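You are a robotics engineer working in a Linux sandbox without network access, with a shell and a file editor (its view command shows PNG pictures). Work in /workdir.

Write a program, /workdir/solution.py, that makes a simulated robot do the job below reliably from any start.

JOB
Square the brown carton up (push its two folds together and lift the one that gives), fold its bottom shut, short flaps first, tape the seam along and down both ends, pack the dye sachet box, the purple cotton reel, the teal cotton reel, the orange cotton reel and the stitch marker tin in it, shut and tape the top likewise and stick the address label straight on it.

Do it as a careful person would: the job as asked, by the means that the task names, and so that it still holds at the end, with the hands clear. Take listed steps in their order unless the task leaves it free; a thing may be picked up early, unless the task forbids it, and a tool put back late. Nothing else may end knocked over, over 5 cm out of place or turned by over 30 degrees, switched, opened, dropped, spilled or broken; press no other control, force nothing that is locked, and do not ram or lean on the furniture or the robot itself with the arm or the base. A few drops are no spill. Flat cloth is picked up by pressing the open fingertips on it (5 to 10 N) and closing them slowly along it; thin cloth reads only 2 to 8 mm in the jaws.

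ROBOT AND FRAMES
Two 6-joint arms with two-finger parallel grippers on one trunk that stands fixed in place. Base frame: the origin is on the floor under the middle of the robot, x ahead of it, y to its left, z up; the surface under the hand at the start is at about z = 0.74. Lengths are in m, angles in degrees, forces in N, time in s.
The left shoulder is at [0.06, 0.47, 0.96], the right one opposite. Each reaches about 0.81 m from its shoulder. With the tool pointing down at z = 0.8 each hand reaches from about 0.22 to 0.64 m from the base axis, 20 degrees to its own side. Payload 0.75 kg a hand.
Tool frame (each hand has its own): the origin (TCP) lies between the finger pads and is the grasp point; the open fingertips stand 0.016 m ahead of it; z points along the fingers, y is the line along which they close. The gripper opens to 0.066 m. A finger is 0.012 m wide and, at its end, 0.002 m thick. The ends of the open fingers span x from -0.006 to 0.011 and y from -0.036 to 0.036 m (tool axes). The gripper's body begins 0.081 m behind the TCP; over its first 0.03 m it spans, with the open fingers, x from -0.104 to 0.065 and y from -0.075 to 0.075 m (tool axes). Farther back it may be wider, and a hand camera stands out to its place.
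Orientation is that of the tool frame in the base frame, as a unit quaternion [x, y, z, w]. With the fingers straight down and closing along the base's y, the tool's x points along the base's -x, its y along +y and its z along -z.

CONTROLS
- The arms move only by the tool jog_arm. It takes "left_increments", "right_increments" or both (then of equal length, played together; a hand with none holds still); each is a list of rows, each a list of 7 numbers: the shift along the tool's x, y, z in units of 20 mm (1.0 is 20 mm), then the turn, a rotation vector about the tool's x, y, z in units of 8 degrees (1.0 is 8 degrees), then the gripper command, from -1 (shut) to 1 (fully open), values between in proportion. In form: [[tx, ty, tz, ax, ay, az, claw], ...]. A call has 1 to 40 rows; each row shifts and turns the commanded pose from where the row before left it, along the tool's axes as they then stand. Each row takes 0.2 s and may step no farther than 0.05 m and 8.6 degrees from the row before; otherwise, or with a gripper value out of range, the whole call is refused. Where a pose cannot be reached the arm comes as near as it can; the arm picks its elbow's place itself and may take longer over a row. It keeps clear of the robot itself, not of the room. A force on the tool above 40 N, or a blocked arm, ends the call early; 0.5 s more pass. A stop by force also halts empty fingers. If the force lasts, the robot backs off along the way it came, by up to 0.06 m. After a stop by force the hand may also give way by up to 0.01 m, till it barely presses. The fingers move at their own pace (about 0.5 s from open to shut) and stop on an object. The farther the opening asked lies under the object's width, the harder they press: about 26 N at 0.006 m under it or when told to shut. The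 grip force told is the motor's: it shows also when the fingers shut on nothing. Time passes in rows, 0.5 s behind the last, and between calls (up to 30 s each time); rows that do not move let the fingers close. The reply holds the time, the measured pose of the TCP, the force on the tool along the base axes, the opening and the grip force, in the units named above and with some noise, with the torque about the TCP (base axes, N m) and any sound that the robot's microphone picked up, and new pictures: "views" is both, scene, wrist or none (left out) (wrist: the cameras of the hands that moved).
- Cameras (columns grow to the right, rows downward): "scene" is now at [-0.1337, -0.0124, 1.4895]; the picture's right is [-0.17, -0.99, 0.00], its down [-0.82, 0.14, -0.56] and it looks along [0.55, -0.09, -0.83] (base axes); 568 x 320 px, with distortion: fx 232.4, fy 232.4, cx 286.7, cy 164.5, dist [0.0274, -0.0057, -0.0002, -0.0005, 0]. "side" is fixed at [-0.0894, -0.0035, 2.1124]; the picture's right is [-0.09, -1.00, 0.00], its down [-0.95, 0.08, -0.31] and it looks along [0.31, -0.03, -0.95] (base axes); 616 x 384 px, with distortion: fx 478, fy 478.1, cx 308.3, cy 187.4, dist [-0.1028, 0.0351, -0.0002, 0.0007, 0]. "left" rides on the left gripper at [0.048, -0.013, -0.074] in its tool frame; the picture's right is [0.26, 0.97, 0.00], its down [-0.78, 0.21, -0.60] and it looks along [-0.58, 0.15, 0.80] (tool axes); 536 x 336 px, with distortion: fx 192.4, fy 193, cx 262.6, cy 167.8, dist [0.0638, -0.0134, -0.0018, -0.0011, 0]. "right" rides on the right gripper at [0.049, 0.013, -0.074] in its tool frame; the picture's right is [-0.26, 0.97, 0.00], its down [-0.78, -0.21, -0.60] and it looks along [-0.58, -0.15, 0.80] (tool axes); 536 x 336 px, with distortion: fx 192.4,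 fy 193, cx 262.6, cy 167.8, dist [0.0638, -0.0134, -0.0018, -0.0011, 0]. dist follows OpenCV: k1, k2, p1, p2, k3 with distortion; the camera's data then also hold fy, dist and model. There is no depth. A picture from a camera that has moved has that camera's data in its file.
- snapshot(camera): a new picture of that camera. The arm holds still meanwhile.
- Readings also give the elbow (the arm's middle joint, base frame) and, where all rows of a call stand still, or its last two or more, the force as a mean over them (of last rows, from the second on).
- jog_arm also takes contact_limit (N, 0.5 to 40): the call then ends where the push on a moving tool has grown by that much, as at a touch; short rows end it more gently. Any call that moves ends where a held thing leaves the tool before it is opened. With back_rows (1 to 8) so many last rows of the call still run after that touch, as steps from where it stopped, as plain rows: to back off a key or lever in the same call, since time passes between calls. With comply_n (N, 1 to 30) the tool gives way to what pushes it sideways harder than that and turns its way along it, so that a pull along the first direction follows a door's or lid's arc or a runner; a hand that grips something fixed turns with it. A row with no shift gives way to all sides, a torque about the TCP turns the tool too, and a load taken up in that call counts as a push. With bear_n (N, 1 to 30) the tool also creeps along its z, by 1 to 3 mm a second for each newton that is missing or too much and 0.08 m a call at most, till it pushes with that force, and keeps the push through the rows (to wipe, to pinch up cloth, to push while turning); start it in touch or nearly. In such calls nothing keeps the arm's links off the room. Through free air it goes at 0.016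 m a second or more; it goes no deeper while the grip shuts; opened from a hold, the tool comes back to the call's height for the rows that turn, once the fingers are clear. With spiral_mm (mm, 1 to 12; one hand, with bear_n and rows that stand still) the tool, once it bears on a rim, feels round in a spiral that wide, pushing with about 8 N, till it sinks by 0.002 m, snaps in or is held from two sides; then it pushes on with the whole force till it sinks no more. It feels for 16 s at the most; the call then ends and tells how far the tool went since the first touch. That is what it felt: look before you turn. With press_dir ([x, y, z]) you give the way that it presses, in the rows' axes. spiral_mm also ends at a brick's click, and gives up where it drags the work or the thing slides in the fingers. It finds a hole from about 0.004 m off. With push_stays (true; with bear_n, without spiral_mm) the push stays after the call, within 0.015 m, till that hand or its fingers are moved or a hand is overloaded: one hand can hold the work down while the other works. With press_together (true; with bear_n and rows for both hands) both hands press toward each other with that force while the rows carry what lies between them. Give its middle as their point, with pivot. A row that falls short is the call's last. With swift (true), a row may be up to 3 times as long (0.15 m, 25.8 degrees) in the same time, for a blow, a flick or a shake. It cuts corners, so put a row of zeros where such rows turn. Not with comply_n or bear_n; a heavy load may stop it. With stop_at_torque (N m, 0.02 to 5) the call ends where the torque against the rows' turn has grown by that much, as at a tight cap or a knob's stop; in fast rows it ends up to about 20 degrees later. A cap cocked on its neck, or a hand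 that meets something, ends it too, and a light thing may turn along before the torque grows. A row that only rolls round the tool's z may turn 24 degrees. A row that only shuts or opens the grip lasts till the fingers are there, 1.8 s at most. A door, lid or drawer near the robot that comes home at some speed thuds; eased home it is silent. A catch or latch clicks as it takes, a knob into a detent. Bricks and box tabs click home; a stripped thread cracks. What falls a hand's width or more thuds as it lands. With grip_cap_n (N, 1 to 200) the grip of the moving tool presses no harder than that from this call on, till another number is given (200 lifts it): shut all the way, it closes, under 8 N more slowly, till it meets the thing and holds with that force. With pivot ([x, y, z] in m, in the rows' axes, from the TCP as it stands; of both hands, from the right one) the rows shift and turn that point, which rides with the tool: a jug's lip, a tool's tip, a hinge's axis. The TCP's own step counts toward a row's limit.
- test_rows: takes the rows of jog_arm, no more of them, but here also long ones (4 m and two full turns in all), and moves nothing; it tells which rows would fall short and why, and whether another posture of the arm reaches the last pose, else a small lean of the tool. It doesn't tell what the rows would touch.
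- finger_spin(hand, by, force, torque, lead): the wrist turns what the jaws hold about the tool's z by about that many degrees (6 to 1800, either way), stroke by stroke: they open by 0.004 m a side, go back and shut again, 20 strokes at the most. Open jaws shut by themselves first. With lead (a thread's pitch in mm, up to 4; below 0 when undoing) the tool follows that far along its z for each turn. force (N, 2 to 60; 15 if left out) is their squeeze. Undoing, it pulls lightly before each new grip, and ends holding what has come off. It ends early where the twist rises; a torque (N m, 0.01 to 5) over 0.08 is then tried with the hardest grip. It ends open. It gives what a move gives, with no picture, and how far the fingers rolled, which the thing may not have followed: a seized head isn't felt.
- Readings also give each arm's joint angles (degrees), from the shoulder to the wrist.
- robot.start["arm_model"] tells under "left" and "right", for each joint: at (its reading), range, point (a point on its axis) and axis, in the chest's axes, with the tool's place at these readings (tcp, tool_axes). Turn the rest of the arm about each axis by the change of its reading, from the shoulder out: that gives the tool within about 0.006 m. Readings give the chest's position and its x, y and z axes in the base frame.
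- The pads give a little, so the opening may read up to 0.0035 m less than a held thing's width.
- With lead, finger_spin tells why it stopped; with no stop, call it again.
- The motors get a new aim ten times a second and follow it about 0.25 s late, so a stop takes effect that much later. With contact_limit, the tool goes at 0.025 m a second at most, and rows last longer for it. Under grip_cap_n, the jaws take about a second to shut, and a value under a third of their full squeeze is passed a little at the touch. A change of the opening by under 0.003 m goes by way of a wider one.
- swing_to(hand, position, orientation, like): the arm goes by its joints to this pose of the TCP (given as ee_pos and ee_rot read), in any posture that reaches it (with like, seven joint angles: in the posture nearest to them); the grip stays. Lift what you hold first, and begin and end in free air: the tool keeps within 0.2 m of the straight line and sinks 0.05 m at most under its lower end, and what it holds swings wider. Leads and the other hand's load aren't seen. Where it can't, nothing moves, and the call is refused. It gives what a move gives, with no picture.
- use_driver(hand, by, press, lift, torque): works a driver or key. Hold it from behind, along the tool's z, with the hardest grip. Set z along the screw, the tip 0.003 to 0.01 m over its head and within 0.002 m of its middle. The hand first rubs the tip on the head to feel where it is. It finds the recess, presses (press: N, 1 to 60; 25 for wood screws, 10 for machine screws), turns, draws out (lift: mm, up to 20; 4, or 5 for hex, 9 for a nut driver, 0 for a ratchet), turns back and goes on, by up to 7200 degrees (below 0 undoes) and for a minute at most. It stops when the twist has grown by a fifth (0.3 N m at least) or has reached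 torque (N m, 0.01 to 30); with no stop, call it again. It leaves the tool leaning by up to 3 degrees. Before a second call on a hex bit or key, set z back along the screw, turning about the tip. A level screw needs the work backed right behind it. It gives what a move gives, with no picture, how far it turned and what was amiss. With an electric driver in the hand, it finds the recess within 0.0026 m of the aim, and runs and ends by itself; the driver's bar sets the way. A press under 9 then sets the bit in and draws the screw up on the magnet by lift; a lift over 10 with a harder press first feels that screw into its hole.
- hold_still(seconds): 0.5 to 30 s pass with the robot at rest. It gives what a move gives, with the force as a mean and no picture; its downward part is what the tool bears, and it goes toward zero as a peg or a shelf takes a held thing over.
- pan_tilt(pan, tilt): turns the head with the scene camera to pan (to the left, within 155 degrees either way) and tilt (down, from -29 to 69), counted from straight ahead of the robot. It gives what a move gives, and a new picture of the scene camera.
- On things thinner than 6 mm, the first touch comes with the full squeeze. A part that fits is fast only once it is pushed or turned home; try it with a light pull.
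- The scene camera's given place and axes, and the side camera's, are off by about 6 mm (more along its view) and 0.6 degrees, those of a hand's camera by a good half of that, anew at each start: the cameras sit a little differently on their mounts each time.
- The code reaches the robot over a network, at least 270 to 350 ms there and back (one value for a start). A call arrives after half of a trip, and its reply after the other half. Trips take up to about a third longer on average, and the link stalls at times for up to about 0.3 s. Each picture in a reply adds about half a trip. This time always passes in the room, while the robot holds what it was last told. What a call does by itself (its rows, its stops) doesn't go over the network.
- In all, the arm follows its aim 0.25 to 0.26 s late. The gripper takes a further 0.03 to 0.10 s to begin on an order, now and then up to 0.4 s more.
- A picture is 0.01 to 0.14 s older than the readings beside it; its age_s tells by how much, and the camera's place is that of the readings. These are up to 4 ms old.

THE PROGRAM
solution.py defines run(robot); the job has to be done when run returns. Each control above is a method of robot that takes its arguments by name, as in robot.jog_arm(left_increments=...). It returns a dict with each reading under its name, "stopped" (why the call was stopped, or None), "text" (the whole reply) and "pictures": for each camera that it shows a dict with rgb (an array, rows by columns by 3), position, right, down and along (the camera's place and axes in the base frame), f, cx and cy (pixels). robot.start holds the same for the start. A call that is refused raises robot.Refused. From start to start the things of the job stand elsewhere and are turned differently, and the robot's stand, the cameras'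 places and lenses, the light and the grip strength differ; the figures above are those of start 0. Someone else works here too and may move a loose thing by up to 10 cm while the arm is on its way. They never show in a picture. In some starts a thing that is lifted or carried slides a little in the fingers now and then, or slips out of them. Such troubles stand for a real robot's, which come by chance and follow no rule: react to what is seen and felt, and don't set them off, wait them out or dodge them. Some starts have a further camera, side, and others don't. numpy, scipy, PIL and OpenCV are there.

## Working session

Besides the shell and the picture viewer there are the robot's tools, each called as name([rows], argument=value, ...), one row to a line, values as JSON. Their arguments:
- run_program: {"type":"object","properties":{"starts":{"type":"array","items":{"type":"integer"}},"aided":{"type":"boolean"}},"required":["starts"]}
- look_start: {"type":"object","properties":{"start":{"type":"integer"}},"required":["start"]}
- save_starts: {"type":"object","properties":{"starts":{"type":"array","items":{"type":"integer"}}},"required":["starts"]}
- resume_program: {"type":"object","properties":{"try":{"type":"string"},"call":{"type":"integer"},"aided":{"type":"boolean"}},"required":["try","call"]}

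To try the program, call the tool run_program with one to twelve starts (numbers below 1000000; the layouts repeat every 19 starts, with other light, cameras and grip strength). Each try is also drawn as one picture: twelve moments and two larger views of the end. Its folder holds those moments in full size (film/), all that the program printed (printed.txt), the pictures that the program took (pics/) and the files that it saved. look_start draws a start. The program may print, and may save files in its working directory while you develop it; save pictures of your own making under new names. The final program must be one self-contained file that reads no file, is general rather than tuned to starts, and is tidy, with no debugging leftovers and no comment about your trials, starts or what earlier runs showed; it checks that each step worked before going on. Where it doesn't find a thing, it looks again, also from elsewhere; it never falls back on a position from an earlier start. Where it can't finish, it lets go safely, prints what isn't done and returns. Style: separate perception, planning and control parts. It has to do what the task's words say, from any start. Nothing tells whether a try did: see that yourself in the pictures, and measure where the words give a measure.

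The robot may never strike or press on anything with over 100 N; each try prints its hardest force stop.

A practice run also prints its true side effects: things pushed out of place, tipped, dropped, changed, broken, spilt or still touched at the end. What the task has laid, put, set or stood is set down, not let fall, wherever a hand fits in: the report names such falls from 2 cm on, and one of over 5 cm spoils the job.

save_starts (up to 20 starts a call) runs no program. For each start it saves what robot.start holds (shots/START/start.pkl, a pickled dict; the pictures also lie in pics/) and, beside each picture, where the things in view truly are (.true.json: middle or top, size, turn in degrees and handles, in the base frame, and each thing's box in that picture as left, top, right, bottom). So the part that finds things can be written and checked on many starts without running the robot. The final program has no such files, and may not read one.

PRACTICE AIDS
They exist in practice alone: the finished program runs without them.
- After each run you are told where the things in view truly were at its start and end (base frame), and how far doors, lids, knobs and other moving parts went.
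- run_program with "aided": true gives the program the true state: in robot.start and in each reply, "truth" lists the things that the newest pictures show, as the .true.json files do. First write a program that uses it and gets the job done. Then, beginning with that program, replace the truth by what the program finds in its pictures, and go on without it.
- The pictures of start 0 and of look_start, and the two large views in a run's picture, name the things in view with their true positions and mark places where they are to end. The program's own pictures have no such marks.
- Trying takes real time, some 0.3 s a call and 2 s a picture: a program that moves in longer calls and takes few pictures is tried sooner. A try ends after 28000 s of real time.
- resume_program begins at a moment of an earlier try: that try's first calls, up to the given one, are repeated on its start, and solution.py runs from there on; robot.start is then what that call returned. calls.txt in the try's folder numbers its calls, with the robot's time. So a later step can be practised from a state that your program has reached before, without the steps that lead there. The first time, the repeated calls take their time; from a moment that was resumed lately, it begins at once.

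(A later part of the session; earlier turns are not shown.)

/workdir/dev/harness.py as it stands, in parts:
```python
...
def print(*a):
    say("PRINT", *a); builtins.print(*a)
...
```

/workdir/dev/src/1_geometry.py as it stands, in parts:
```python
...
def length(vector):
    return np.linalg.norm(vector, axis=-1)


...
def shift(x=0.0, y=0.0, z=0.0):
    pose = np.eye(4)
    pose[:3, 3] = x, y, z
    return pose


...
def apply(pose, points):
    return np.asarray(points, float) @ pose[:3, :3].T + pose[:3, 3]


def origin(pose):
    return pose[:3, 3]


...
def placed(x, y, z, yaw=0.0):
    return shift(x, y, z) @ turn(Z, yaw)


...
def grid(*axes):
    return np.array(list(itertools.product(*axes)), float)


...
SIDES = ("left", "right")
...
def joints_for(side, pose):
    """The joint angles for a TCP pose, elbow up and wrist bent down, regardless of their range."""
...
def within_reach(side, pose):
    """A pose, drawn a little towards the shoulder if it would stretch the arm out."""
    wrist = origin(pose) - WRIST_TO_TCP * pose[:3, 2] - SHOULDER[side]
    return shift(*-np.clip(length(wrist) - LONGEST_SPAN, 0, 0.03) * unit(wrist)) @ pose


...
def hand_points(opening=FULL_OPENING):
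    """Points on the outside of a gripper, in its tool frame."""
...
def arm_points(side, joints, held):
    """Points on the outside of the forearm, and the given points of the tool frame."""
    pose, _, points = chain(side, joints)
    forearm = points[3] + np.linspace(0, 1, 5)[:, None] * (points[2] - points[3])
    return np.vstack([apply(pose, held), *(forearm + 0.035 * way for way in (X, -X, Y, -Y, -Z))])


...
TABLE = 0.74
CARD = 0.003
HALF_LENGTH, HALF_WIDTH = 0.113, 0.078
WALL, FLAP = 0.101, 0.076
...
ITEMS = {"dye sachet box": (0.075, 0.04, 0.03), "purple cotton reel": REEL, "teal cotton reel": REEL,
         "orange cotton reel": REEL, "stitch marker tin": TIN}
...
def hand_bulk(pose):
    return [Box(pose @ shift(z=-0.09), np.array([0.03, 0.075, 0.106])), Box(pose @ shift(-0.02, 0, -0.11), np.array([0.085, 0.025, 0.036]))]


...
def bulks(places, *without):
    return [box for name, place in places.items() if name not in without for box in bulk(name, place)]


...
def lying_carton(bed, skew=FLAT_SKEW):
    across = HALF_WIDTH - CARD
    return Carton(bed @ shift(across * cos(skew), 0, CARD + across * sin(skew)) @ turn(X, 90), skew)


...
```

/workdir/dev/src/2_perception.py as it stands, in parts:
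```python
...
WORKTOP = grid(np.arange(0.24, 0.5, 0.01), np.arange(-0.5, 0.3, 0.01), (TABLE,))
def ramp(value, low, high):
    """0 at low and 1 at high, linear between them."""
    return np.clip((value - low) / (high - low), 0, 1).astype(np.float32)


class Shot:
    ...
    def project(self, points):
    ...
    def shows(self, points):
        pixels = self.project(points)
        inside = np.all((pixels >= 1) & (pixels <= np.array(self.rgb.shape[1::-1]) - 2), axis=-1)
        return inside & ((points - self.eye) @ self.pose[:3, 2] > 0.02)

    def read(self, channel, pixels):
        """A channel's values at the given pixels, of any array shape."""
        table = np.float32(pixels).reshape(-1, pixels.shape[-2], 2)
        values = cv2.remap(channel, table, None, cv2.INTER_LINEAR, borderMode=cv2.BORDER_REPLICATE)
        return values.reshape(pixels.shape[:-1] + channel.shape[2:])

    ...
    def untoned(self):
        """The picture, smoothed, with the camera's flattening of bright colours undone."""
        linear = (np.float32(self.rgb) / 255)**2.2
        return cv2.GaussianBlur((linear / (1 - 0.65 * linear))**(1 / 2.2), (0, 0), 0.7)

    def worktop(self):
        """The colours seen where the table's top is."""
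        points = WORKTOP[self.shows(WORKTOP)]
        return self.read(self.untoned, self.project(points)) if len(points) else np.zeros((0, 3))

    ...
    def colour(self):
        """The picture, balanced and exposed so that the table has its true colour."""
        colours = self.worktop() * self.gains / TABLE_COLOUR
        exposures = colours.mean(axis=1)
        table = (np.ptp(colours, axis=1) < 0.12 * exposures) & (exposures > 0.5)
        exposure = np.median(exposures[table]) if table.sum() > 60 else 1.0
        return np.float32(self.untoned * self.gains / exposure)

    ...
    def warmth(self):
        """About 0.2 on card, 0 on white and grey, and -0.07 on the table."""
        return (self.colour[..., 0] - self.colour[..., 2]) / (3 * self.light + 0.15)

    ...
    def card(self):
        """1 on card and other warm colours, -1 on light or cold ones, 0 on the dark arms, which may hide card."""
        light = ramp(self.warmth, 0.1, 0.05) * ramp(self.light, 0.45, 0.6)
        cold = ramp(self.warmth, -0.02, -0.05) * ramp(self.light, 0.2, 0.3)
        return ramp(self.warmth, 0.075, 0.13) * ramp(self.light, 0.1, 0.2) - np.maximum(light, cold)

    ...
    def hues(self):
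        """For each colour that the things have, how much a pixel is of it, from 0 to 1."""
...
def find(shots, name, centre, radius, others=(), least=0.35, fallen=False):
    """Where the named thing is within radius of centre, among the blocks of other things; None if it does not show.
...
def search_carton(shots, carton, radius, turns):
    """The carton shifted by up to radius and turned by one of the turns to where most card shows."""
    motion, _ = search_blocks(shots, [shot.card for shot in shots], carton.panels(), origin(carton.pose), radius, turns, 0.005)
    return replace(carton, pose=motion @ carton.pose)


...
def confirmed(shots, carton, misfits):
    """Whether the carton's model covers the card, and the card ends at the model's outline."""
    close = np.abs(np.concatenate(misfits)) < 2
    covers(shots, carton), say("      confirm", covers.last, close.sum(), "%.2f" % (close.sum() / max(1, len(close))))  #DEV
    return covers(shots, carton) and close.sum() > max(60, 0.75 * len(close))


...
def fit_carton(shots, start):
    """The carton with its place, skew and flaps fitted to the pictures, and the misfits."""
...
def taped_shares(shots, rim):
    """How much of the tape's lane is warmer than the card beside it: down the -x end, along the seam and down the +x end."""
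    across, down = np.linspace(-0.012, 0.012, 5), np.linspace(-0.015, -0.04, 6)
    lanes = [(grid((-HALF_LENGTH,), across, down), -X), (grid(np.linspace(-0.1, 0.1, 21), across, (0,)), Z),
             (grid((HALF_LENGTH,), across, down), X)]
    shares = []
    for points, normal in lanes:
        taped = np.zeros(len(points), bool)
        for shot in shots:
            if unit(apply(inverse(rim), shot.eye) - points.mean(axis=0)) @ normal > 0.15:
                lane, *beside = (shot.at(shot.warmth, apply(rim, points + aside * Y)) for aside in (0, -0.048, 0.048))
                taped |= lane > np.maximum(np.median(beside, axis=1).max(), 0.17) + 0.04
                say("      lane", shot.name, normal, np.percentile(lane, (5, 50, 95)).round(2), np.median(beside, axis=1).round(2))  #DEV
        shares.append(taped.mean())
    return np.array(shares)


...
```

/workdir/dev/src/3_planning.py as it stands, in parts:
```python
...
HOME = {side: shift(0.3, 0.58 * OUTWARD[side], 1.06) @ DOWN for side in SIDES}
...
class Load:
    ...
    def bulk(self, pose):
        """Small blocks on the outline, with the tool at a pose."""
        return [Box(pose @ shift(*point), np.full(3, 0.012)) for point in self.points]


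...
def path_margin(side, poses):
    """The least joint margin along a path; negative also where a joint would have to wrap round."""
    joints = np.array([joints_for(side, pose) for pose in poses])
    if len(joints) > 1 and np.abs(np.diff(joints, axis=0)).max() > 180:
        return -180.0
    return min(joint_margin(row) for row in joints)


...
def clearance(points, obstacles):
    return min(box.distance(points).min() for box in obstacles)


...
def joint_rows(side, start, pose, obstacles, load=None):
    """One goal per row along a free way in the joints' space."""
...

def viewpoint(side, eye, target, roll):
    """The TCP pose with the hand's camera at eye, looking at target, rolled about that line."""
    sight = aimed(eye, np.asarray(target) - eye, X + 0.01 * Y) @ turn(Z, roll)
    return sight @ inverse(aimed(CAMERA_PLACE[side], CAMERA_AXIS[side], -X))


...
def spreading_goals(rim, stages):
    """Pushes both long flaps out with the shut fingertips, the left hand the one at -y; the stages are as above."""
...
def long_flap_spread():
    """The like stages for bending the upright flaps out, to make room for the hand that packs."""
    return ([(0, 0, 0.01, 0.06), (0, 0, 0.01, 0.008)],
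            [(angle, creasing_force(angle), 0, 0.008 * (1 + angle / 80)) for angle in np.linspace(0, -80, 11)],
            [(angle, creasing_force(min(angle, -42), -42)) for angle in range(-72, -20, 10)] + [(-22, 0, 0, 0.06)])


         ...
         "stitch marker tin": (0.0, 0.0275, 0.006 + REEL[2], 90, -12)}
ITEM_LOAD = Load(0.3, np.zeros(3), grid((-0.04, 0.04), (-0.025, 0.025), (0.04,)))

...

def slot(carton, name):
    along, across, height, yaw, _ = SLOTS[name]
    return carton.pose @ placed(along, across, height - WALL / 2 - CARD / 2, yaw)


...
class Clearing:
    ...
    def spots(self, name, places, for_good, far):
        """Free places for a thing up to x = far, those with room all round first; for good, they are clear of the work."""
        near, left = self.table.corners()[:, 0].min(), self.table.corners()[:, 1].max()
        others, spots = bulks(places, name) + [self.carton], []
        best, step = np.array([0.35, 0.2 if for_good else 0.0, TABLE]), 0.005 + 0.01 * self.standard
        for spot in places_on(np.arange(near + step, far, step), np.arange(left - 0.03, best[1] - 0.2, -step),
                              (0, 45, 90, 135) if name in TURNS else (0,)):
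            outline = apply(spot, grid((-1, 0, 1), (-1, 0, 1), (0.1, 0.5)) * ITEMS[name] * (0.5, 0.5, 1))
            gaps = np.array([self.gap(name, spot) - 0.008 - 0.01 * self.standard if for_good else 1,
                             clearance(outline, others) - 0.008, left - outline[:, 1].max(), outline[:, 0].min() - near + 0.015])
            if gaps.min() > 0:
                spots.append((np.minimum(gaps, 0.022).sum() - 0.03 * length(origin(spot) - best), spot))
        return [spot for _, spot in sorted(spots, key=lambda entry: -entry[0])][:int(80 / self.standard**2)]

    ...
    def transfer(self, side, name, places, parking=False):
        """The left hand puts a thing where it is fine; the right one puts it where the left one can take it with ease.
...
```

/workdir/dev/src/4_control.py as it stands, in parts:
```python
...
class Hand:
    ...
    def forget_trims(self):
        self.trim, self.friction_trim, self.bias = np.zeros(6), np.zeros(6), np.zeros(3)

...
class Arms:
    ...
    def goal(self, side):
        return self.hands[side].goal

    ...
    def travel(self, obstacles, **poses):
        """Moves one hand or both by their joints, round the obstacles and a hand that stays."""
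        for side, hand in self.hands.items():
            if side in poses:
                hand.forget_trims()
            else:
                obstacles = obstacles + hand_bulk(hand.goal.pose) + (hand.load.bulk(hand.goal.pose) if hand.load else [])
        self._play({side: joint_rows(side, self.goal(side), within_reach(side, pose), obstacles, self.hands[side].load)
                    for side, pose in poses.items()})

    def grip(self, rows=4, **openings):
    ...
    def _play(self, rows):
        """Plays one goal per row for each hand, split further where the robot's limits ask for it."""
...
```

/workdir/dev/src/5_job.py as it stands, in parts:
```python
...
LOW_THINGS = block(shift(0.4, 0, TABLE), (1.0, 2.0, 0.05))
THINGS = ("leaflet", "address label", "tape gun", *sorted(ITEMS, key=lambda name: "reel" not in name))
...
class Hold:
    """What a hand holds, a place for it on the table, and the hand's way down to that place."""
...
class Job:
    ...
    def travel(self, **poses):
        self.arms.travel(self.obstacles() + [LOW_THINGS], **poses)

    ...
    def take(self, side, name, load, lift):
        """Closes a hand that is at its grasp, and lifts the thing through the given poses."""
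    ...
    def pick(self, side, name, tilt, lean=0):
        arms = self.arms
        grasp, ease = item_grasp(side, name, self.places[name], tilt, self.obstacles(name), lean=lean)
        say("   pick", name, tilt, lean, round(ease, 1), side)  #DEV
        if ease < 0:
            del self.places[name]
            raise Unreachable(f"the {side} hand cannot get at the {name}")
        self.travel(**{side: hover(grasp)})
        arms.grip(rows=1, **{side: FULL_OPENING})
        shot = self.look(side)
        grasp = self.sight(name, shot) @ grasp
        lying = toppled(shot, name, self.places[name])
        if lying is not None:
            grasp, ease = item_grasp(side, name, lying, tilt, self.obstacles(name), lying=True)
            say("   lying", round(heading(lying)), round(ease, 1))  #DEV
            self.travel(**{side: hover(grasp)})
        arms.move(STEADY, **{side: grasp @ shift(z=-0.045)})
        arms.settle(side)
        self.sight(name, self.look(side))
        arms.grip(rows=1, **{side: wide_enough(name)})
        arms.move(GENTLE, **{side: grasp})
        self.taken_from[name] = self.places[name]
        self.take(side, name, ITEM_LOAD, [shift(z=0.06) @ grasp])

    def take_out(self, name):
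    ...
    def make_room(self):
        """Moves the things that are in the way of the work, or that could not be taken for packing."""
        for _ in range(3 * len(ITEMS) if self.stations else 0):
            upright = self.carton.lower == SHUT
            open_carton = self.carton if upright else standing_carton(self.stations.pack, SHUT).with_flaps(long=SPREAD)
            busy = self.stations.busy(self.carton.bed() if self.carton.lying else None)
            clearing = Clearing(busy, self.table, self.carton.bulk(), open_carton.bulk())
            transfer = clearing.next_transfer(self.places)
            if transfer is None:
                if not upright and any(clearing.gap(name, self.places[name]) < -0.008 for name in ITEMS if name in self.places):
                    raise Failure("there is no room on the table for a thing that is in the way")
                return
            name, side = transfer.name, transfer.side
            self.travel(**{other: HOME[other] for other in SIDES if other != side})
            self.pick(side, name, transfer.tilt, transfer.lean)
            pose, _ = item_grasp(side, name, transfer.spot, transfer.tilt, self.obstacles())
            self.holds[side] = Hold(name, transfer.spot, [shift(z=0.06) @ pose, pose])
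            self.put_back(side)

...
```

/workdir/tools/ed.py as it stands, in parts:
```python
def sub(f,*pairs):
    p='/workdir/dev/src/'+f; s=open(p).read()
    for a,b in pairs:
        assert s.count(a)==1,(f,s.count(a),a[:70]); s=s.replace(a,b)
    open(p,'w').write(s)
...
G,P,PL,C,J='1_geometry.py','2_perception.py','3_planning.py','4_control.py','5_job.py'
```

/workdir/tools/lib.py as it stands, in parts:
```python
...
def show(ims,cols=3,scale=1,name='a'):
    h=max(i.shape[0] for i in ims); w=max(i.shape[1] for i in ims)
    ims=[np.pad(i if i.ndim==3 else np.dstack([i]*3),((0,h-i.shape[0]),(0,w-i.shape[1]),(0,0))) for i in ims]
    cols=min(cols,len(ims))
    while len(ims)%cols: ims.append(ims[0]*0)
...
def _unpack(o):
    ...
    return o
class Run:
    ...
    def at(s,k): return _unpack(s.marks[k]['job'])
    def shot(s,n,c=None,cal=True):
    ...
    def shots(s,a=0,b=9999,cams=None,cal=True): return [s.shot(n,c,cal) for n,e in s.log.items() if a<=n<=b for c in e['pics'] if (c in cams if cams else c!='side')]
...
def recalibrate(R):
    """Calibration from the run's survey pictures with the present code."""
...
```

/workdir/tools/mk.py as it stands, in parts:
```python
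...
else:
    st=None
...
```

View /workdir/view/b.png

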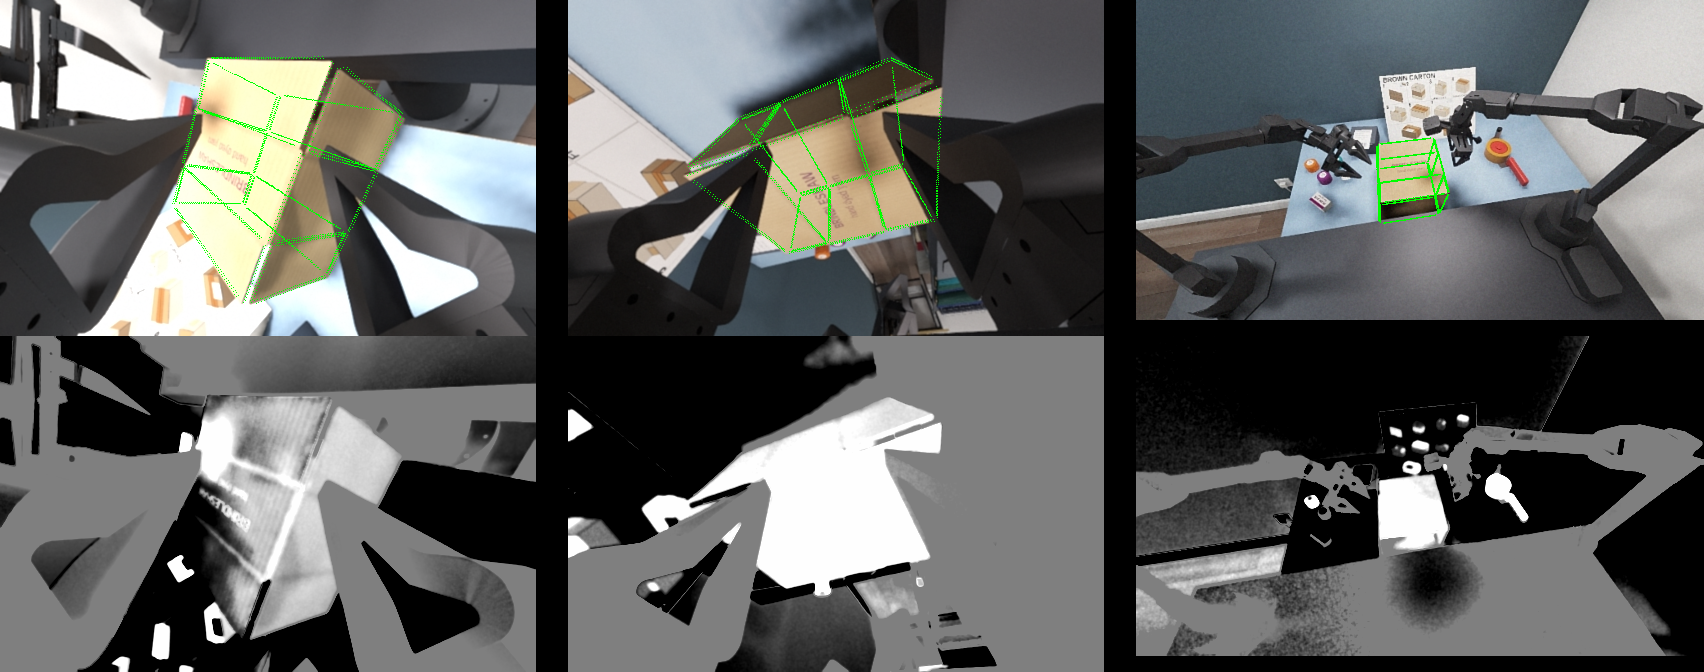

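```bash
cd /workdir && cat > /tmp/a.py <<'E'
exec(open('/workdir/tools/lib.py').read())
R=Run('116_start274')
for s in R.shots(0,43,cams=['left']):
    P=WORKTOP[s.shows(WORKTOP)]
    raw=s.read(s.rgb,s.project(P)); c=s.worktop(); total=c.sum(1)
    pale=(total>0.7*np.percentile([0,*total],80))&(c[:,0]-c[:,2]<0.07*total)
    print(s.n,pale.sum(),np.median(raw[pale],0),np.median(c[pale],0), (raw[pale].max(1)>=250).mean().round(2))
s=R.shot(131)
for p in ((260,100),(240,200),(240,260),(300,80),(370,110),(450,170),(420,250)):
    print(p,s.rgb[p[1],p[0]],s.colour[p[1],p[0]],s.warmth[p[1],p[0]].round(3),s.card[p[1],p[0]].round(2))
# gains over all runs
import glob
for d in sorted(glob.glob('/workdir/runs/11[0-6]_*')):
    try: j=_unpack(pickle.load(open(d+'/log.pkl','rb'))['job'])
    except Exception as e: continue
    g=j.calibration.gains
    if g: print(d[-12:],*(np.round(g[k],2) for k in ('left','right','scene')))
E
timeout 300 python3 /tmp/a.py | awk '!s[$0]++' | head -60
```

```text
7 434 [245. 255. 255.] [1.4459 1.6056 1.6069] 0.9
9 535 [222. 245. 255.] [1.1765 1.4472 1.6063] 0.87
11 570 [250. 255. 255.] [1.5265 1.6072 1.6074] 0.96
13 687 [236. 254. 255.] [1.3271 1.6021 1.6076] 0.94
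15 639 [250. 255. 255.] [1.5231 1.6075 1.6077] 0.97
17 489 [244. 255. 255.] [1.4378 1.607  1.6078] 0.94
19 673 [241. 255. 255.] [1.3908 1.6061 1.6079] 0.95
21 496 [254. 255. 255.] [1.5954 1.6065 1.6066] 0.91
23 433 [255. 255. 255.] [1.6045 1.6072 1.608 ] 0.97
(260, 100) [255 254 208] [0.868  0.9039 0.6385] 0.09 0.06
(240, 200) [255 255 207] [0.8676 0.908  0.6321] 0.092 0.15
(240, 260) [255 255 199] [0.8675 0.9019 0.592 ] 0.11 0.63
(300, 80) [255 255 202] [0.8674 0.9027 0.6012] 0.106 0.56
(370, 110) [147 125  92] [0.3422 0.2938 0.2289] 0.112 0.67
(450, 170) [232 255 254] [0.6902 0.9047 0.9794] -0.106 -1.0
(420, 250) [84 82 86] [0.182  0.1879 0.2157] -0.046 0.0
110_start225 [0.9  0.94 1.03] [1.05 1.1  1.15] [0.97 0.97 1.  ]
111_start224 [1.91 1.91 1.95] [1.2  1.18 1.13] [1.24 1.06 0.93]
112_start221 [1.15 1.22 1.28] [1.24 1.16 1.18] [1.1  1.07 1.22]
113_start228 [1.11 1.07 1.05] [1.4  1.42 1.43] [1.13 1.13 1.13]
113_start229 [0.92 0.95 0.98] [1.   1.02 1.06] [0.82 0.87 0.92]
113_start230 [1.19 1.19 1.2 ] [1.21 1.16 1.12] [1.3  1.21 1.15]
113_start237 [1.13 1.02 0.98] [1.35 1.32 1.26] [1.09 0.99 0.94]
113_start238 [0.65 0.67 0.72] [0.88 0.87 0.89] [0.82 0.85 0.87]
113_start240 [1.3  1.28 1.29] [1.23 1.17 1.16] [1.1  1.09 1.08]
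113_start243 [1.13 1.05 1.03] [1.11 1.06 1.05] [0.92 0.97 1.03]
113_start246 [1.07 1.04 0.96] [1.18 1.17 1.12] [1.18 1.12 1.05]
114_start228 [1.11 1.07 1.05] [1.4  1.42 1.43] [1.13 1.13 1.13]
115_start247 [1.13 1.13 1.14] [1.12 1.07 1.04] [1.34 1.22 1.14]
115_start248 [1.08 1.08 1.05] [1.   1.03 1.01] [1.14 1.14 1.11]
115_start249 [1.12 1.05 1.07] [1.24 1.26 1.35] [1.05 1.   1.05]
115_start250 [1.03 1.04 1.01] [1.05 1.08 1.05] [1.11 1.06 1.  ]
115_start252 [1.14 1.12 1.12] [0.83 0.79 0.78] [0.96 0.89 0.85]
115_start253 [1.11 1.06 1.07] [1.3  1.14 1.1 ] [1.16 1.13 1.14]
115_start256 [1.02 0.95 0.92] [1.12 1.06 1.02] [1.27 1.29 1.25]
115_start258 [1.11 1.13 1.15] [1.2  1.22 1.23] [1.02 1.02 1.05]
115_start259 [1.04 1.02 1.  ] [1.18 1.09 0.99] [0.88 0.84 0.78]
115_start260 [1.01 1.01 0.95] [0.99 1.01 1.01] [0.85 0.86 0.85]
115_start261 [1.08 1.08 1.08] [1.13 1.09 1.08] [1.18 1.16 1.12]
115_start263 [0.89 0.87 0.83] [1.38 1.43 1.46] [1.08 1.04 0.99]
116_start252 [1.14 1.12 1.12] [0.83 0.79 0.78] [0.96 0.89 0.85]
116_start256 [1.01 0.95 0.92] [1.09 1.07 1.04] [1.27 1.29 1.25]
116_start259 [1.04 1.03 1.  ] [1.18 1.09 0.99] [0.88 0.84 0.78]
116_start260 [1.01 1.01 0.96] [1.   1.01 1.01] [0.85 0.86 0.85]
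116_start264 [0.98 0.97 0.99] [1.06 1.08 1.11] [0.88 0.88 0.91]
116_start265 [0.74 0.73 0.7 ] [0.95 0.96 0.94] [0.88 0.87 0.82]
116_start266 [1.29 1.26 1.29] [0.99 0.9  0.85] [1.08 1.01 0.99]
116_start267 [1.17 1.17 1.09] [1.18 1.21 1.17] [1.05 1.04 1.  ]
116_start268 [1.39 1.29 1.25] [1.29 1.27 1.27] [1.55 1.5  1.48]
116_start270 [1.1  1.02 1.  ] [0.99 0.93 0.89] [0.87 0.77 0.7 ]
116_start273 [0.99 1.   1.01] [1.13 1.19 1.2 ] [1.18 1.23 1.25]
116_start274 [0.55 0.57 0.62] [0.88 0.89 0.86] [0.92 0.93 0.91]
```

```bash
cd /workdir && cp -r dev/src dev/src_old9 && cat tools/ed.py && grep -v "confirm\|TEXT\|^[0-9]" runs/116_start274/log.txt | head -32 | cut -c1-120 && cat > /tmp/e.py <<'E'
exec(open('/workdir/tools/ed.py').read())
sub(P,('''        """The picture, smoothed, with the camera's flattening of bright colours undone."""
        linear = (np.float32(self.rgb) / 255)**2.2
        return cv2.GaussianBlur((linear / (1 - 0.65 * linear))**(1 / 2.2), (0, 0), 0.7)
''','''        """The picture, smoothed, with the camera's flattening of bright colours undone and overexposed ones deepened."""
        linear = (np.float32(self.rgb) / 255)**2.2
        colours = (linear / (1 - 0.65 * linear))**(1 / 2.2)
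        colours += 0.8 * ramp(np.float32(self.rgb), 248, 254) * (colours - colours.min(axis=2, keepdims=True))
        return cv2.GaussianBlur(colours, (0, 0), 0.7)
'''))
E
python3 /tmp/e.py; cat > /tmp/a.py <<'E'
exec(open('/workdir/tools/lib.py').read())
R=Run('116_start274')
carton,S0,m=recalibrate(R); print(R.job.calibration.gains); confirmed(S0,carton,m)
S=R.shots(129,134)
cart,m=fit_carton(S,search_carton(S,lying_carton(R.job.stations.bed,82),0.03,range(-8,9,4))); confirmed(S,cart,m)
s=S[0]
for p in ((260,100),(240,200),(240,260),(300,80),(370,110),(450,170),(420,250)):
    print(p,s.rgb[p[1],p[0]],s.colour[p[1],p[0]],s.warmth[p[1],p[0]].round(3),s.card[p[1],p[0]].round(2))
s=R.shot(23); pl=R.at(1).places
for name in THINGS:
    if name in ('leaflet','tape gun'): continue
    p=find([s],name,origin(pl[name]),0.1,bulks(pl,name)); print(name,find.scores, None if p is None else (origin(p)-origin(pl[name])).round(3))
show([s.rgb,np.uint8(255*s.hues['white']),np.uint8(255*s.hues['table'])],3,1,'b')
E
python3 /tmp/a.py
```

```text
def sub(f,*pairs):
    p='/workdir/dev/src/'+f; s=open(p).read()
    for a,b in pairs:
        assert s.count(a)==1,(f,s.count(a),a[:70]); s=s.replace(a,b)
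    open(p,'w').write(s)
def between(f,a,b,new):
    p='/workdir/dev/src/'+f; s=open(p).read(); assert s.count(a)==1,(f,s.count(a),a); i=s.index(a); j=s.index(b,i) if b else len(s)
    open(p,'w').write(s[:i]+new+s[j:])
G,P,PL,C,J='1_geometry.py','2_perception.py','3_planning.py','4_control.py','5_job.py'
== 0 look round (call 0)
    leaflet ([0.597, -0.194], 1) 0.78
    address label ([0.581, 0.139], -8) 0.8
    tape gun ([0.412, -0.46], 8) 0.89
    purple cotton reel ([0.388, 0.137], 0) 0.73
    teal cotton reel ([0.307, 0.189], 0) 0.5
    orange cotton reel ([0.509, 0.027], 0) 0.45
    dye sachet box ([0.329, 0.304], 45) 0.81
    stitch marker tin ([0.433, 0.21], 0) 0.66
   stations (array([ 0.3337, -0.0289]), -82) (array([ 0.335, -0.03 ]), -90) (array([ 0.3 , -0.01]), -90) (array([ 0.355,
== 1 square the carton and stand it on its top (call 43)
   pick purple cotton reel 0 0 4 left
    purple cotton reel ([0.391, 0.139], 0) 0.74
    purple cotton reel ([0.392, 0.139], 0) 0.7
    purple cotton reel ([0.436, 0.301], 0) 0.74
   pick teal cotton reel 0 0 4 left
    teal cotton reel ([0.309, 0.191], 0) 0.73
    teal cotton reel ([0.308, 0.191], 0) 0.67
    teal cotton reel ([0.51, 0.257], 0) 0.73
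   pick orange cotton reel -24 0 2.7 left
    orange cotton reel ([0.512, 0.026], 0) 0.66
    orange cotton reel ([0.51, 0.027], 0) 0.66
    orange cotton reel ([0.509, 0.362], 0) 0.71
   carton [ 0.3441 -0.1026  0.7457] -82.2 2.0 [0. 0. 0. 0.]
    address label None 0.15
      before in 0.996 around 0.00
      touch r 0.1
   carton [ 0.3383 -0.1047  0.7455] -91.3 1.9 [0. 0. 0. 0.]
    address label None 0.22
      before in 0.984 around 0.00
      touch l -0.8 r 1.9
PRINT Trying again: the carton is not to be seen as it should be.
{'scene': array([0.8947, 0.9073, 0.9007]), 'left': array([0.5449, 0.5564, 0.5908]), 'right': array([0.8817, 0.8949, 0.8588])}
      confirm in 0.997 around 0.02 1959 0.99
      confirm in 0.974 around 0.09 199 1.00
(260, 100) [255 254 208] [1.1262 1.1418 0.6159] 0.168 1.0
(240, 200) [255 255 207] [1.13   1.1537 0.6097] 0.171 1.0
(240, 260) [255 255 199] [1.1582 1.1594 0.5711] 0.193 1.0
(300, 80) [255 255 202] [1.1516 1.1603 0.5799] 0.188 1.0
(370, 110) [147 125  92] [0.3462 0.29   0.2208] 0.125 0.9
(450, 170) [232 255 254] [0.6983 1.0359 1.095 ] -0.133 -1.0
(420, 250) [84 82 86] [0.1841 0.1855 0.2081] -0.033 0.0
address label [0.57] [ 0.    -0.001  0.   ]
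purple cotton reel [0.56] [0.001 0.001 0.   ]
teal cotton reel [0.42] [0.001 0.001 0.   ]
orange cotton reel [0.3] None
dye sachet box [0.88] [0.001 0.    0.   ]
stitch marker tin [0.29] None
```

View /workdir/view/b.png

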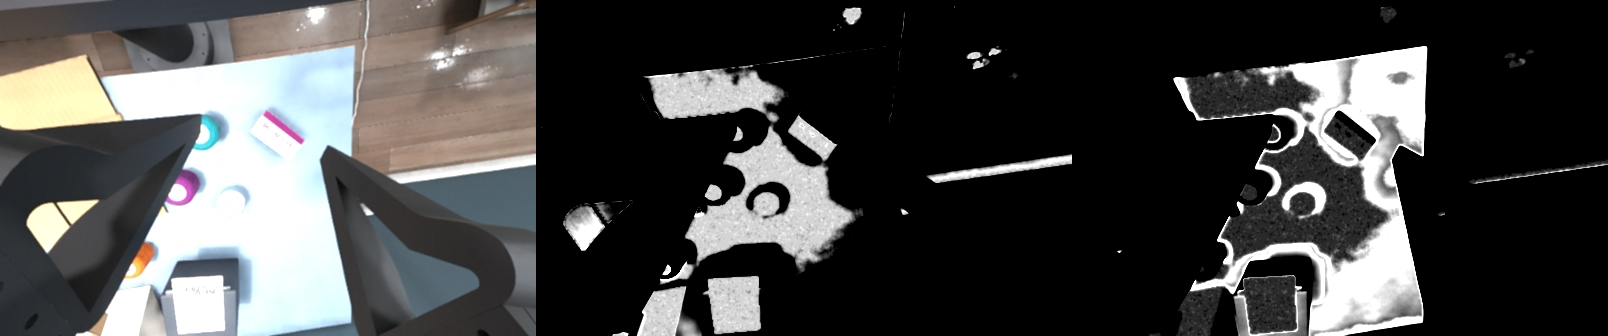

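```bash
cd /workdir && cat tools/ends.py
```

```text
# ends.py RUN:step[:k] ... : the near end of the tape, rectified
exec(open('/workdir/tools/lib.py').read())
ims=[]
for a in sys.argv[1:]:
    r,st,*k=a.split(':'); R=Run(r); st=int(st); k=int(k[0]) if k else 0
    lo=R.marks[st]['n']; hi=R.marks[st+1]['n'] if st+1 in R.marks else 9999
    lines=open(R.dir+'/log.txt').read().split('\n'); n=0; found=[]; car=None
    import re
    for l in lines:
        w=l.split(' ')[0]
        if w.isdigit(): n=int(w)
        if l.startswith('   carton ['): car=[float(x) for x in re.findall(r'-?\d+\.?\d*',l)[:4]]
        if l.startswith('   tape [') and lo<=n<=hi: found.append((n,car))
    n,car=found[k]; n=min(m for m,e in R.log.items() if m>=n and 'left' in e['pics']); s=R.shot(n,'left')
    rim=placed(car[0],car[1],car[2]+WALL/2+CARD/2,car[3])
    v,u=np.mgrid[-0.05:0.1:0.0006,0.085:-0.085:-0.0006]
    P=np.stack([np.where(v<0,-HALF_LENGTH-v,-HALF_LENGTH),u,np.where(v<0,0,-v)],-1)
    im=np.clip(s.read(np.float32(s.rgb),s.project(apply(rim,P)))*np.where(v<0,1,1.6)[...,None],0,255).astype(np.uint8).copy()
    cv2.putText(im,a.replace('start',''),(3,14),0,0.5,(255,255,0),1); ims.append(im)
show(ims,5)
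```

```bash
cd /workdir && cat > tools/evtape.py <<'E'
exec(open('/workdir/tools/lib.py').read())
import re
say=lambda *a:None
across, down = np.linspace(-0.012, 0.012, 5), np.linspace(-0.015, -0.04, 6)
lanes = [(grid((-HALF_LENGTH,), across, down), -X), (grid(np.linspace(-0.1, 0.1, 21), across, (0,)), Z),(grid((HALF_LENGTH,), across, down), X)]
rows=[]
for d in sorted(sum((glob.glob('/workdir/runs/%s_*'%k) for k in sys.argv[1:]),[])):
    try: R=Run(d)
    except Exception: continue
    n=0; car=None
    for l in open(d+'/log.txt').read().split('\n'):
        w=l.split(' ')[0]
        if w.isdigit(): n=int(w)
        if l.startswith('   carton ['): car=[float(x) for x in re.findall(r'-?\d+\.?\d*',l)[:4]]
        if l.startswith('   tape [') and car:
            m=min(m for m,e in R.log.items() if m>=n and 'left' in e['pics']); S=R.shots(m,m+2)
            rim=placed(car[0],car[1],car[2]+WALL/2+CARD/2,car[3])
            old=l[8:]; new=taped_shares(S,rim)
            # false positives: the same test on a lane beside the tape
            rows.append((R.name,m,old,new.round(2)))
            if min(new.min(),min(map(float,re.findall(r'\d+\.?\d*',old))))<0.97: print(*rows[-1])
print(len(rows))
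E
cat > /tmp/e.py <<'E'
exec(open('/workdir/tools/ed.py').read())
sub(P,('''                taped |= lane > np.maximum(np.median(beside, axis=1).max(), 0.17) + 0.04
''','''                card = np.median(beside, axis=1).max()
                taped |= lane > (card if card > 0.1 else 0.17) + 0.04
'''))
E
python3 /tmp/e.py; timeout 550 python3 tools/evtape.py 113 115 116
```

```text
115_start250 482 [0.37 0.97 0.67] [0.37 0.97 0.67]
115_start250 494 [0.33 0.97 0.73] [0.33 0.97 0.73]
115_start259 250 [0. 0. 0.] [0. 0. 0.]
115_start260 468 [0.1 1.  1. ] [0.1 1.  1. ]
115_start260 480 [0.1 1.  1. ] [0.17 1.   1.  ]
115_start260 533 [0.1 1.  1. ] [0.1 1.  1. ]
115_start260 545 [0.1 1.  1. ] [0.2 1.  1. ]
115_start260 599 [0.1 1.  1. ] [0.1 1.  1. ]
115_start260 611 [0.13 1.   1.  ] [0.17 1.   1.  ]
115_start260 665 [0.1 1.  1. ] [0.1 1.  1. ]
115_start260 677 [0.1 1.  1. ] [0.17 1.   1.  ]
115_start260 731 [0.07 1.   1.  ] [0.1 1.  1. ]
115_start260 743 [0.1 1.  1. ] [0.17 1.   1.  ]
115_start260 798 [0.1 1.  1. ] [0.1 1.  1. ]
116_start259 466 [0.8 1.  1. ] [1. 1. 1.]
116_start259 478 [0.8 1.  1. ] [1. 1. 1.]
116_start259 533 [0.8 1.  1. ] [1. 1. 1.]
116_start259 545 [0.77 1.   1.  ] [1. 1. 1.]
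116_start259 600 [0.7 1.  1. ] [1. 1. 1.]
116_start259 612 [0.8 1.  1. ] [1. 1. 1.]
116_start259 667 [0.8 1.  1. ] [1. 1. 1.]
116_start259 679 [0.77 1.   1.  ] [1. 1. 1.]
116_start259 735 [0.67 1.   1.  ] [1. 1. 1.]
116_start259 747 [0.73 1.   1.  ] [1. 1. 1.]
116_start259 803 [0.7 1.  1. ] [1. 1. 1.]
116_start273 207 [0.47 0.79 1.  ] [0.47 0.81 1.  ]
116_start273 219 [0.47 0.79 1.  ] [0.47 0.79 1.  ]
65
```

```bash
cd /workdir && cat > /tmp/e.py <<'E'
exec(open('/workdir/tools/ed.py').read())
sub(C,('''        """Moves one hand or both by their joints, round the obstacles and a hand that stays."""
        for side, hand in self.hands.items():
            if side in poses:
                hand.forget_trims()
            else:
                obstacles = obstacles + hand_bulk(hand.goal.pose) + (hand.load.bulk(hand.goal.pose) if hand.load else [])
        self._play({side: joint_rows(side, self.goal(side), within_reach(side, pose), obstacles, self.hands[side].load)
                    for side, pose in poses.items()})
''','''        """Moves one hand or both by their joints, round the obstacles and a hand that stays; in turn where they would meet."""
        for side, hand in self.hands.items():
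            if side in poses:
                hand.forget_trims()
            else:
                obstacles = obstacles + hand_bulk(hand.goal.pose) + (hand.load.bulk(hand.goal.pose) if hand.load else [])
        rows = {side: joint_rows(side, self.goal(side), within_reach(side, pose), obstacles, self.hands[side].load)
                for side, pose in poses.items()}
        if len(rows) == 2 and arms_meet(rows):
            say("      ARMS MEET")  #DEV
            for side, pose in (("left", HOME["left"]), ("right", poses["right"]), ("left", poses["left"])):
                self.travel(obstacles, **{side: pose})
        else:
            self._play(rows)
'''))
sub(PL,('''def viewpoint(side, eye, target, roll):''','''def arms_meet(rows):
    """Whether the arms come close to each other on the way through their rows, and closer than at its ends."""
    gaps = []
    for index in range(max(map(len, rows.values()))):
        left, right = (arm_points(side, joints_for(side, rows[side][:index + 1][-1].pose), hand_points()) for side in SIDES)
        gaps.append(length(left[:, None] - right).min())
    return min(gaps) < min(0.06, gaps[0], gaps[-1]) - 0.01


def viewpoint(side, eye, target, roll):'''),
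('''grid((-0.04, 0.04), (-0.025, 0.025), (0.04,)))''','''grid((-0.04, 0.04), (-0.025, 0.025), (0.015, 0.04)))'''),
('''def slot(carton, name):''','''def item_lift(side, grasp, obstacles):
    """The poses that raise a thing; where there is room, till it is above the label and all other things."""
    low, high = (shift(z=height) @ grasp for height in (0.06, 0.105))
    free = path_margin(side, [low, high]) > 1 and clearance(apply(high, hand_points()), obstacles) > 0.008
    return [low, high] if free else [low]


def slot(carton, name):'''),
('''            outline = apply(spot, grid((-1, 0, 1), (-1, 0, 1), (0.1, 0.5)) * ITEMS[name] * (0.5, 0.5, 1))
''','''            outline = apply(spot, grid((-0.5, 0, 0.5), (-0.5, 0, 0.5), (0.004, 0.02, 0.07)) * (*ITEMS[name][:2], 1))
'''))
sub(J,('''        self.take(side, name, ITEM_LOAD, [shift(z=0.06) @ grasp])
''','''        self.take(side, name, ITEM_LOAD, item_lift(side, grasp, self.obstacles(name)))
'''),('''            self.holds[side] = Hold(name, transfer.spot, [shift(z=0.06) @ pose, pose])
''','''            self.holds[side] = Hold(name, transfer.spot, item_lift(side, pose, self.obstacles())[::-1] + [pose])
'''))
E
python3 /tmp/e.py; cat tools/mocks.sh; cat > /tmp/a.py <<'E'
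exec(open('/workdir/tools/lib.py').read())
R=Run('116_start264')
n=[n for n,e in R.log.items() if e['r'].get('stopped')][0]; print(n,R.log[n]['where'])
j=R.at(6); g=_unpack(R.log[n-1]['goal']); 
for s in SIDES: j.arms.hands[s].goal=g[s]
pl=j.places; ap=spreading_goals(j.carton.rim,long_flap_spread()[0])
pl['purple cotton reel']=placed(0.486,0.01,TABLE)
rows={s:joint_rows(s,g[s],ap[s][0].pose,j.obstacles()+[LOW_THINGS]) for s in SIDES}
print(arms_meet(rows))
gaps=[]
for index in range(max(map(len, rows.values()))):
    left, right = (arm_points(side, joints_for(side, rows[side][:index + 1][-1].pose), hand_points()) for side in SIDES)
    gaps.append(length(left[:, None] - right).min())
print(np.round(gaps,3))
E
python3 /tmp/a.py; bash tools/mocks.sh 2>&1 | tail -40
```

```text
cd /workdir; timeout 570 python3 tools/mock.py 0 1 2 3 4 5 6 7 8 9 > /tmp/m1.txt 2>&1 &
timeout 570 python3 tools/mock.py 10 11 12 13 14 15 16 17 18 > /tmp/m2.txt 2>&1; wait; cat /tmp/m1.txt /tmp/m2.txt
242 ['travel:2215', 'approach:2219']
True
[0.554 0.525 0.49  0.456 0.423 0.39  0.348 0.308 0.27  0.232 0.194 0.159 0.123 0.089 0.055 0.023 0.002 0.003 0.008 0.004 0.008 0.007 0.006 0.007 0.003 0.007 0.009 0.014 0.016 0.019 0.014 0.012 0.004
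 0.007 0.005 0.007 0.016 0.028 0.041 0.051]
0 rows 3115 17s [1]pick purple cotton  0 0 4 left; [1]pick orange cotton  0 0 3.5 left; [1]pick stitch marker  -45 0 1.2 right; [1]pick stitch marker  0 0 4 left; [1]slack 0.0 0.0; [5]slack 0.0 0.0; [7]pick dye sachet box -16 0 1.5 left; [8]pick purple cotton  -20 0 4 left; [9]pick teal cotton re -10 0 3.3 left; [10]pick orange cotton  -20 0 4 left; [11]pick stitch marker  -12 0 1.2 left; [15]askew 0 [ 0.35 -0.1 ] True | 
1 rows 3053 18s [1]pick dye sachet box 0 0 3.0 left; [1]pick purple cotton  0 0 4 left; [1]pick orange cotton  0 0 4 left; [1]pick stitch marker  0 0 3.9 left; [1]slack 0.0 0.0; [5]slack 0.0 0.0; [7]pick dye sachet box -16 0 1.9 left; [8]pick purple cotton  -20 0 4 left; [9]pick teal cotton re -10 0 4 left; [10]pick orange cotton  -20 0 4 left; [11]pick stitch marker  -12 0 4 left; [15]askew 0 [ 0.36 -0.11] True | 
2 rows 3067 17s [1]pick purple cotton  0 0 4 left; [1]pick orange cotton  0 0 4 left; [1]pick stitch marker  12 0 3.0 left; [1]slack 0.0 0.0; [5]slack 0.0 0.0; [7]pick dye sachet box -16 0 4 left; [8]pick purple cotton  -20 0 4 left; [9]pick teal cotton re -10 0 4 left; [10]pick orange cotton  -20 0 4 left; [11]pick stitch marker  -12 0 4 left; [15]askew 0 [ 0.36 -0.11] True | 1l:add=5
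3 rows 3330 19s [1]pick dye sachet box 0 0 4 left; [1]pick teal cotton re 0 0 4 left; [1]pick orange cotton  -12 0 2.2 left; [1]pick stitch marker  0 0 4 right; [1]pick stitch marker  0 0 3.4 left; [1]slack 0.0 0.0; [5]slack 0.0 0.0; [7]pick dye sachet box -16 0 1.4 left; [8]pick purple cotton  -20 0 3.8 left; [9]pick teal cotton re -10 0 4 left; [10]pick orange cotton  -20 0 4 left; [11]pick stitch marker  -12 0 3.9 left; [15]askew -10 [ 0.36 -0.17] False; [15]askew -10 [ 0.36 -0.17] True | 1l:add=5 17l:hand=1
4 rows 3160 17s [1]pick purple cotton  0 0 4.0 left; [1]pick teal cotton re 0 0 4 left; [1]pick orange cotton  0 0 2.0 left; [1]slack 0.0 0.0; [5]slack 0.0 0.0; [7]pick orange cotton  24 0 2.1 left; [7]pick dye sachet box -16 0 3.7 left; [8]pick purple cotton  -20 0 3.3 left; [9]pick teal cotton re -10 0 4 left; [10]pick orange cotton  -20 0 1.6 left; [11]pick stitch marker  -12 0 4 left; [15]askew 0 [ 0.36 -0.11] True | 
5 rows 3345 19s [1]pick purple cotton  -35 0 2.4 left; [1]pick teal cotton re -24 0 2.4 left; [1]pick orange cotton  12 0 4 left; [1]pick stitch marker  -12 0 4.0 left; [1]slack 0.0 0.0; [5]slack 0.0 0.0; [6]pick dye sachet box -24 0 3.1 left; [7]pick dye sachet box -16 0 1.4 left; [8]pick purple cotton  -20 0 2.8 left; [9]pick teal cotton re -10 0 3.0 left; [10]pick orange cotton  -20 0 1.5 left; [11]pick stitch marker  -12 0 4 left; [15]askew 0 [ 0.36 -0.17] False; [15]askew 0 [ 0.36 -0.17] True | 17l:hand=2
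6 rows 3095 19s [1]pick teal cotton re 0 0 4.0 left; [1]pick orange cotton  0 0 4 left; [1]pick stitch marker  0 0 4 left; [1]slack 0.0 0.0; [5]slack 0.0 0.0; [7]pick dye sachet box -16 0 4 left; [8]pick purple cotton  -20 0 4 left; [9]pick teal cotton re -10 0 4 left; [10]pick orange cotton  -20 0 4 left; [11]pick stitch marker  -12 0 4 left; [15]askew 0 [ 0.34 -0.15] False; [15]askew 0 [ 0.34 -0.15] True | 5r:lea=6 17l:hand=3
7 rows 2950 17s [1]pick dye sachet box -12 0 3.2 left; [1]pick orange cotton  0 0 4 left; [1]slack 0.0 0.0; [5]slack 0.0 0.0; [7]pick dye sachet box -16 0 4 left; [8]pick purple cotton  -20 0 3.6 left; [9]pick teal cotton re -10 0 4 left; [10]pick orange cotton  -20 0 4 left; [11]pick stitch marker  -12 0 4 left; [15]askew 0 [ 0.36 -0.11] True | 
8 rows 2956 17s [1]pick purple cotton  0 0 4 left; [1]pick teal cotton re 0 0 4 left; [1]pick orange cotton  -24 0 2.4 left; [1]slack 0.0 0.0; [5]slack 0.0 0.0; [7]pick dye sachet box -16 0 3.2 left; [8]pick purple cotton  -20 0 4 left; [9]pick teal cotton re -10 0 4 left; [10]pick orange cotton  -20 0 4 left; [11]pick stitch marker  -12 0 4 left; [15]askew 0 [ 0.36 -0.11] True | 
9 rows 2912 17s [1]pick purple cotton  0 0 4 left; [1]pick teal cotton re 0 0 4 left; [1]pick orange cotton  0 0 4 left; [1]slack 0.0 0.0; [5]slack 0.0 0.0; [7]pick dye sachet box -16 0 1.3 left; [8]pick purple cotton  -20 0 3.8 left; [9]pick teal cotton re -10 0 4 left; [10]pick orange cotton  -20 0 4 left; [11]pick stitch marker  -12 0 4 left; [15]askew 0 [ 0.36 -0.11] True | 1l:add=5
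10 rows 3077 16s [1]pick dye sachet box -12 0 4 left; [1]pick purple cotton  -12 0 3.9 left; [1]pick teal cotton re 0 0 4 left; [1]pick stitch marker  0 0 4 left; [1]slack 0.0 0.0; [5]slack 0.0 0.0; [7]pick dye sachet box -16 0 1.9 left; [8]pick purple cotton  -20 0 4 left; [9]pick teal cotton re -10 0 3.2 left; [10]pick orange cotton  -20 0 3.9 left; [11]pick stitch marker  -12 0 4 left; [15]askew -10 [ 0.36 -0.11] True | 
11 rows 3063 15s [1]pick purple cotton  0 0 4 left; [1]pick orange cotton  0 0 3.3 left; [1]slack 0.0 0.0; [5]slack 0.0 0.0; [7]pick stitch marker  24 0 3.4 left; [7]pick dye sachet box -16 0 2.3 left; [8]pick purple cotton  -20 0 4 left; [9]pick teal cotton re -10 0 4 left; [10]pick orange cotton  -20 0 4 left; [11]pick stitch marker  -12 0 4 left; [15]askew 0 [ 0.34 -0.09] True | 
12 rows 3154 18s [1]pick teal cotton re 0 0 4 left; [1]pick orange cotton  0 0 2.7 left; [1]pick stitch marker  0 0 4 left; [1]slack 0.0 0.0; [5]slack 0.0 0.0; [7]pick dye sachet box -16 0 1.6 left; [8]pick purple cotton  -20 0 3.9 left; [9]pick teal cotton re -10 0 4 left; [10]pick orange cotton  -20 0 4 left; [11]pick stitch marker  -12 0 4 left; [15]askew 0 [ 0.36 -0.11] False; [15]askew 0 [ 0.36 -0.11] True | 
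13 rows 3235 17s [1]pick dye sachet box 0 0 4 left; [1]pick purple cotton  -12 0 2.2 left; [1]pick orange cotton  0 0 4 left; [1]pick stitch marker  0 0 4 left; [1]slack 0.0 0.0; [5]slack 0.0 0.0; [7]pick dye sachet box -16 0 1.4 left; [8]pick purple cotton  -20 0 4 left; [9]pick teal cotton re -10 0 4 left; [10]pick orange cotton  -20 0 1.7 left; [11]pick stitch marker  -12 0 4 left; [15]askew -40 [ 0.38 -0.19] False; [15]askew -40 [ 0.38 -0.19] True | 17l:hand=-0
14 rows 3043 16s [1]pick purple cotton  0 0 4 left; [1]pick teal cotton re 0 0 4 left; [1]pick orange cotton  0 0 4 left; [1]slack 0.0 0.0; [5]slack 0.0 0.0; [7]pick dye sachet box -16 0 2.6 left; [8]pick purple cotton  -20 0 4 left; [9]pick teal cotton re -10 0 4 left; [10]pick orange cotton  -20 0 4 left; [11]pick stitch marker  -12 0 4 left; [15]askew 0 [ 0.36 -0.11] True | 
15 rows 2819 15s [1]pick dye sachet box 0 0 4 left; [1]slack 0.0 0.0; [5]slack 0.0 0.0; [7]pick dye sachet box -16 0 2.4 left; [8]pick purple cotton  -20 0 4 left; [9]pick teal cotton re -10 0 4 left; [10]pick orange cotton  -20 0 4 left; [11]pick stitch marker  -12 0 4 left; [15]askew 0 [ 0.36 -0.11] True | 
16 rows 3249 18s [1]pick dye sachet box 0 0 4 left; [1]pick purple cotton  -12 0 3.1 left; [1]pick orange cotton  -12 0 4 left; [1]pick stitch marker  -12 0 2.6 left; [1]slack 0.0 0.0; [5]slack 0.0 0.0; [7]pick dye sachet box -16 0 2.1 left; [8]pick purple cotton  -20 0 4 left; [9]pick teal cotton re -10 0 4 left; [10]pick orange cotton  -20 0 3.5 left; [11]pick stitch marker  -12 0 4 left; [15]askew -40 [ 0.34 -0.19] False; [15]askew -40 [ 0.34 -0.19] True | 5r:lea=6 17l:hand=3
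17 rows 2941 17s [1]pick dye sachet box 0 0 3.3 left; [1]pick stitch marker  0 0 4 left; [1]slack 0.0 0.0; [5]slack 0.0 0.0; [7]pick dye sachet box -16 0 2.6 left; [8]pick purple cotton  -20 0 0.9 left; [9]pick teal cotton re -10 0 4 left; [10]pick orange cotton  -20 0 4 left; [11]pick stitch marker  -12 0 4 left; [15]askew 0 [ 0.36 -0.11] True | 
18 rows 3139 21s [1]pick purple cotton  0 0 3.8 left; [1]pick orange cotton  0 0 4 left; [1]pick stitch marker  0 0 4 left; [1]pick dye sachet box -35 0 1.3 left; [1]slack 0.0 0.0; [5]slack 0.0 0.0; [7]pick dye sachet box -16 0 2.3 left; [8]pick purple cotton  -20 0 4 left; [9]pick teal cotton re -10 0 4 left; [10]pick orange cotton  -20 0 4 left; [11]pick stitch marker  -12 0 4 left; [15]askew 0 [ 0.34 -0.09] True | 
```

```bash
cd /workdir; python3 tools/mk.py
```

```text
(no output)
```

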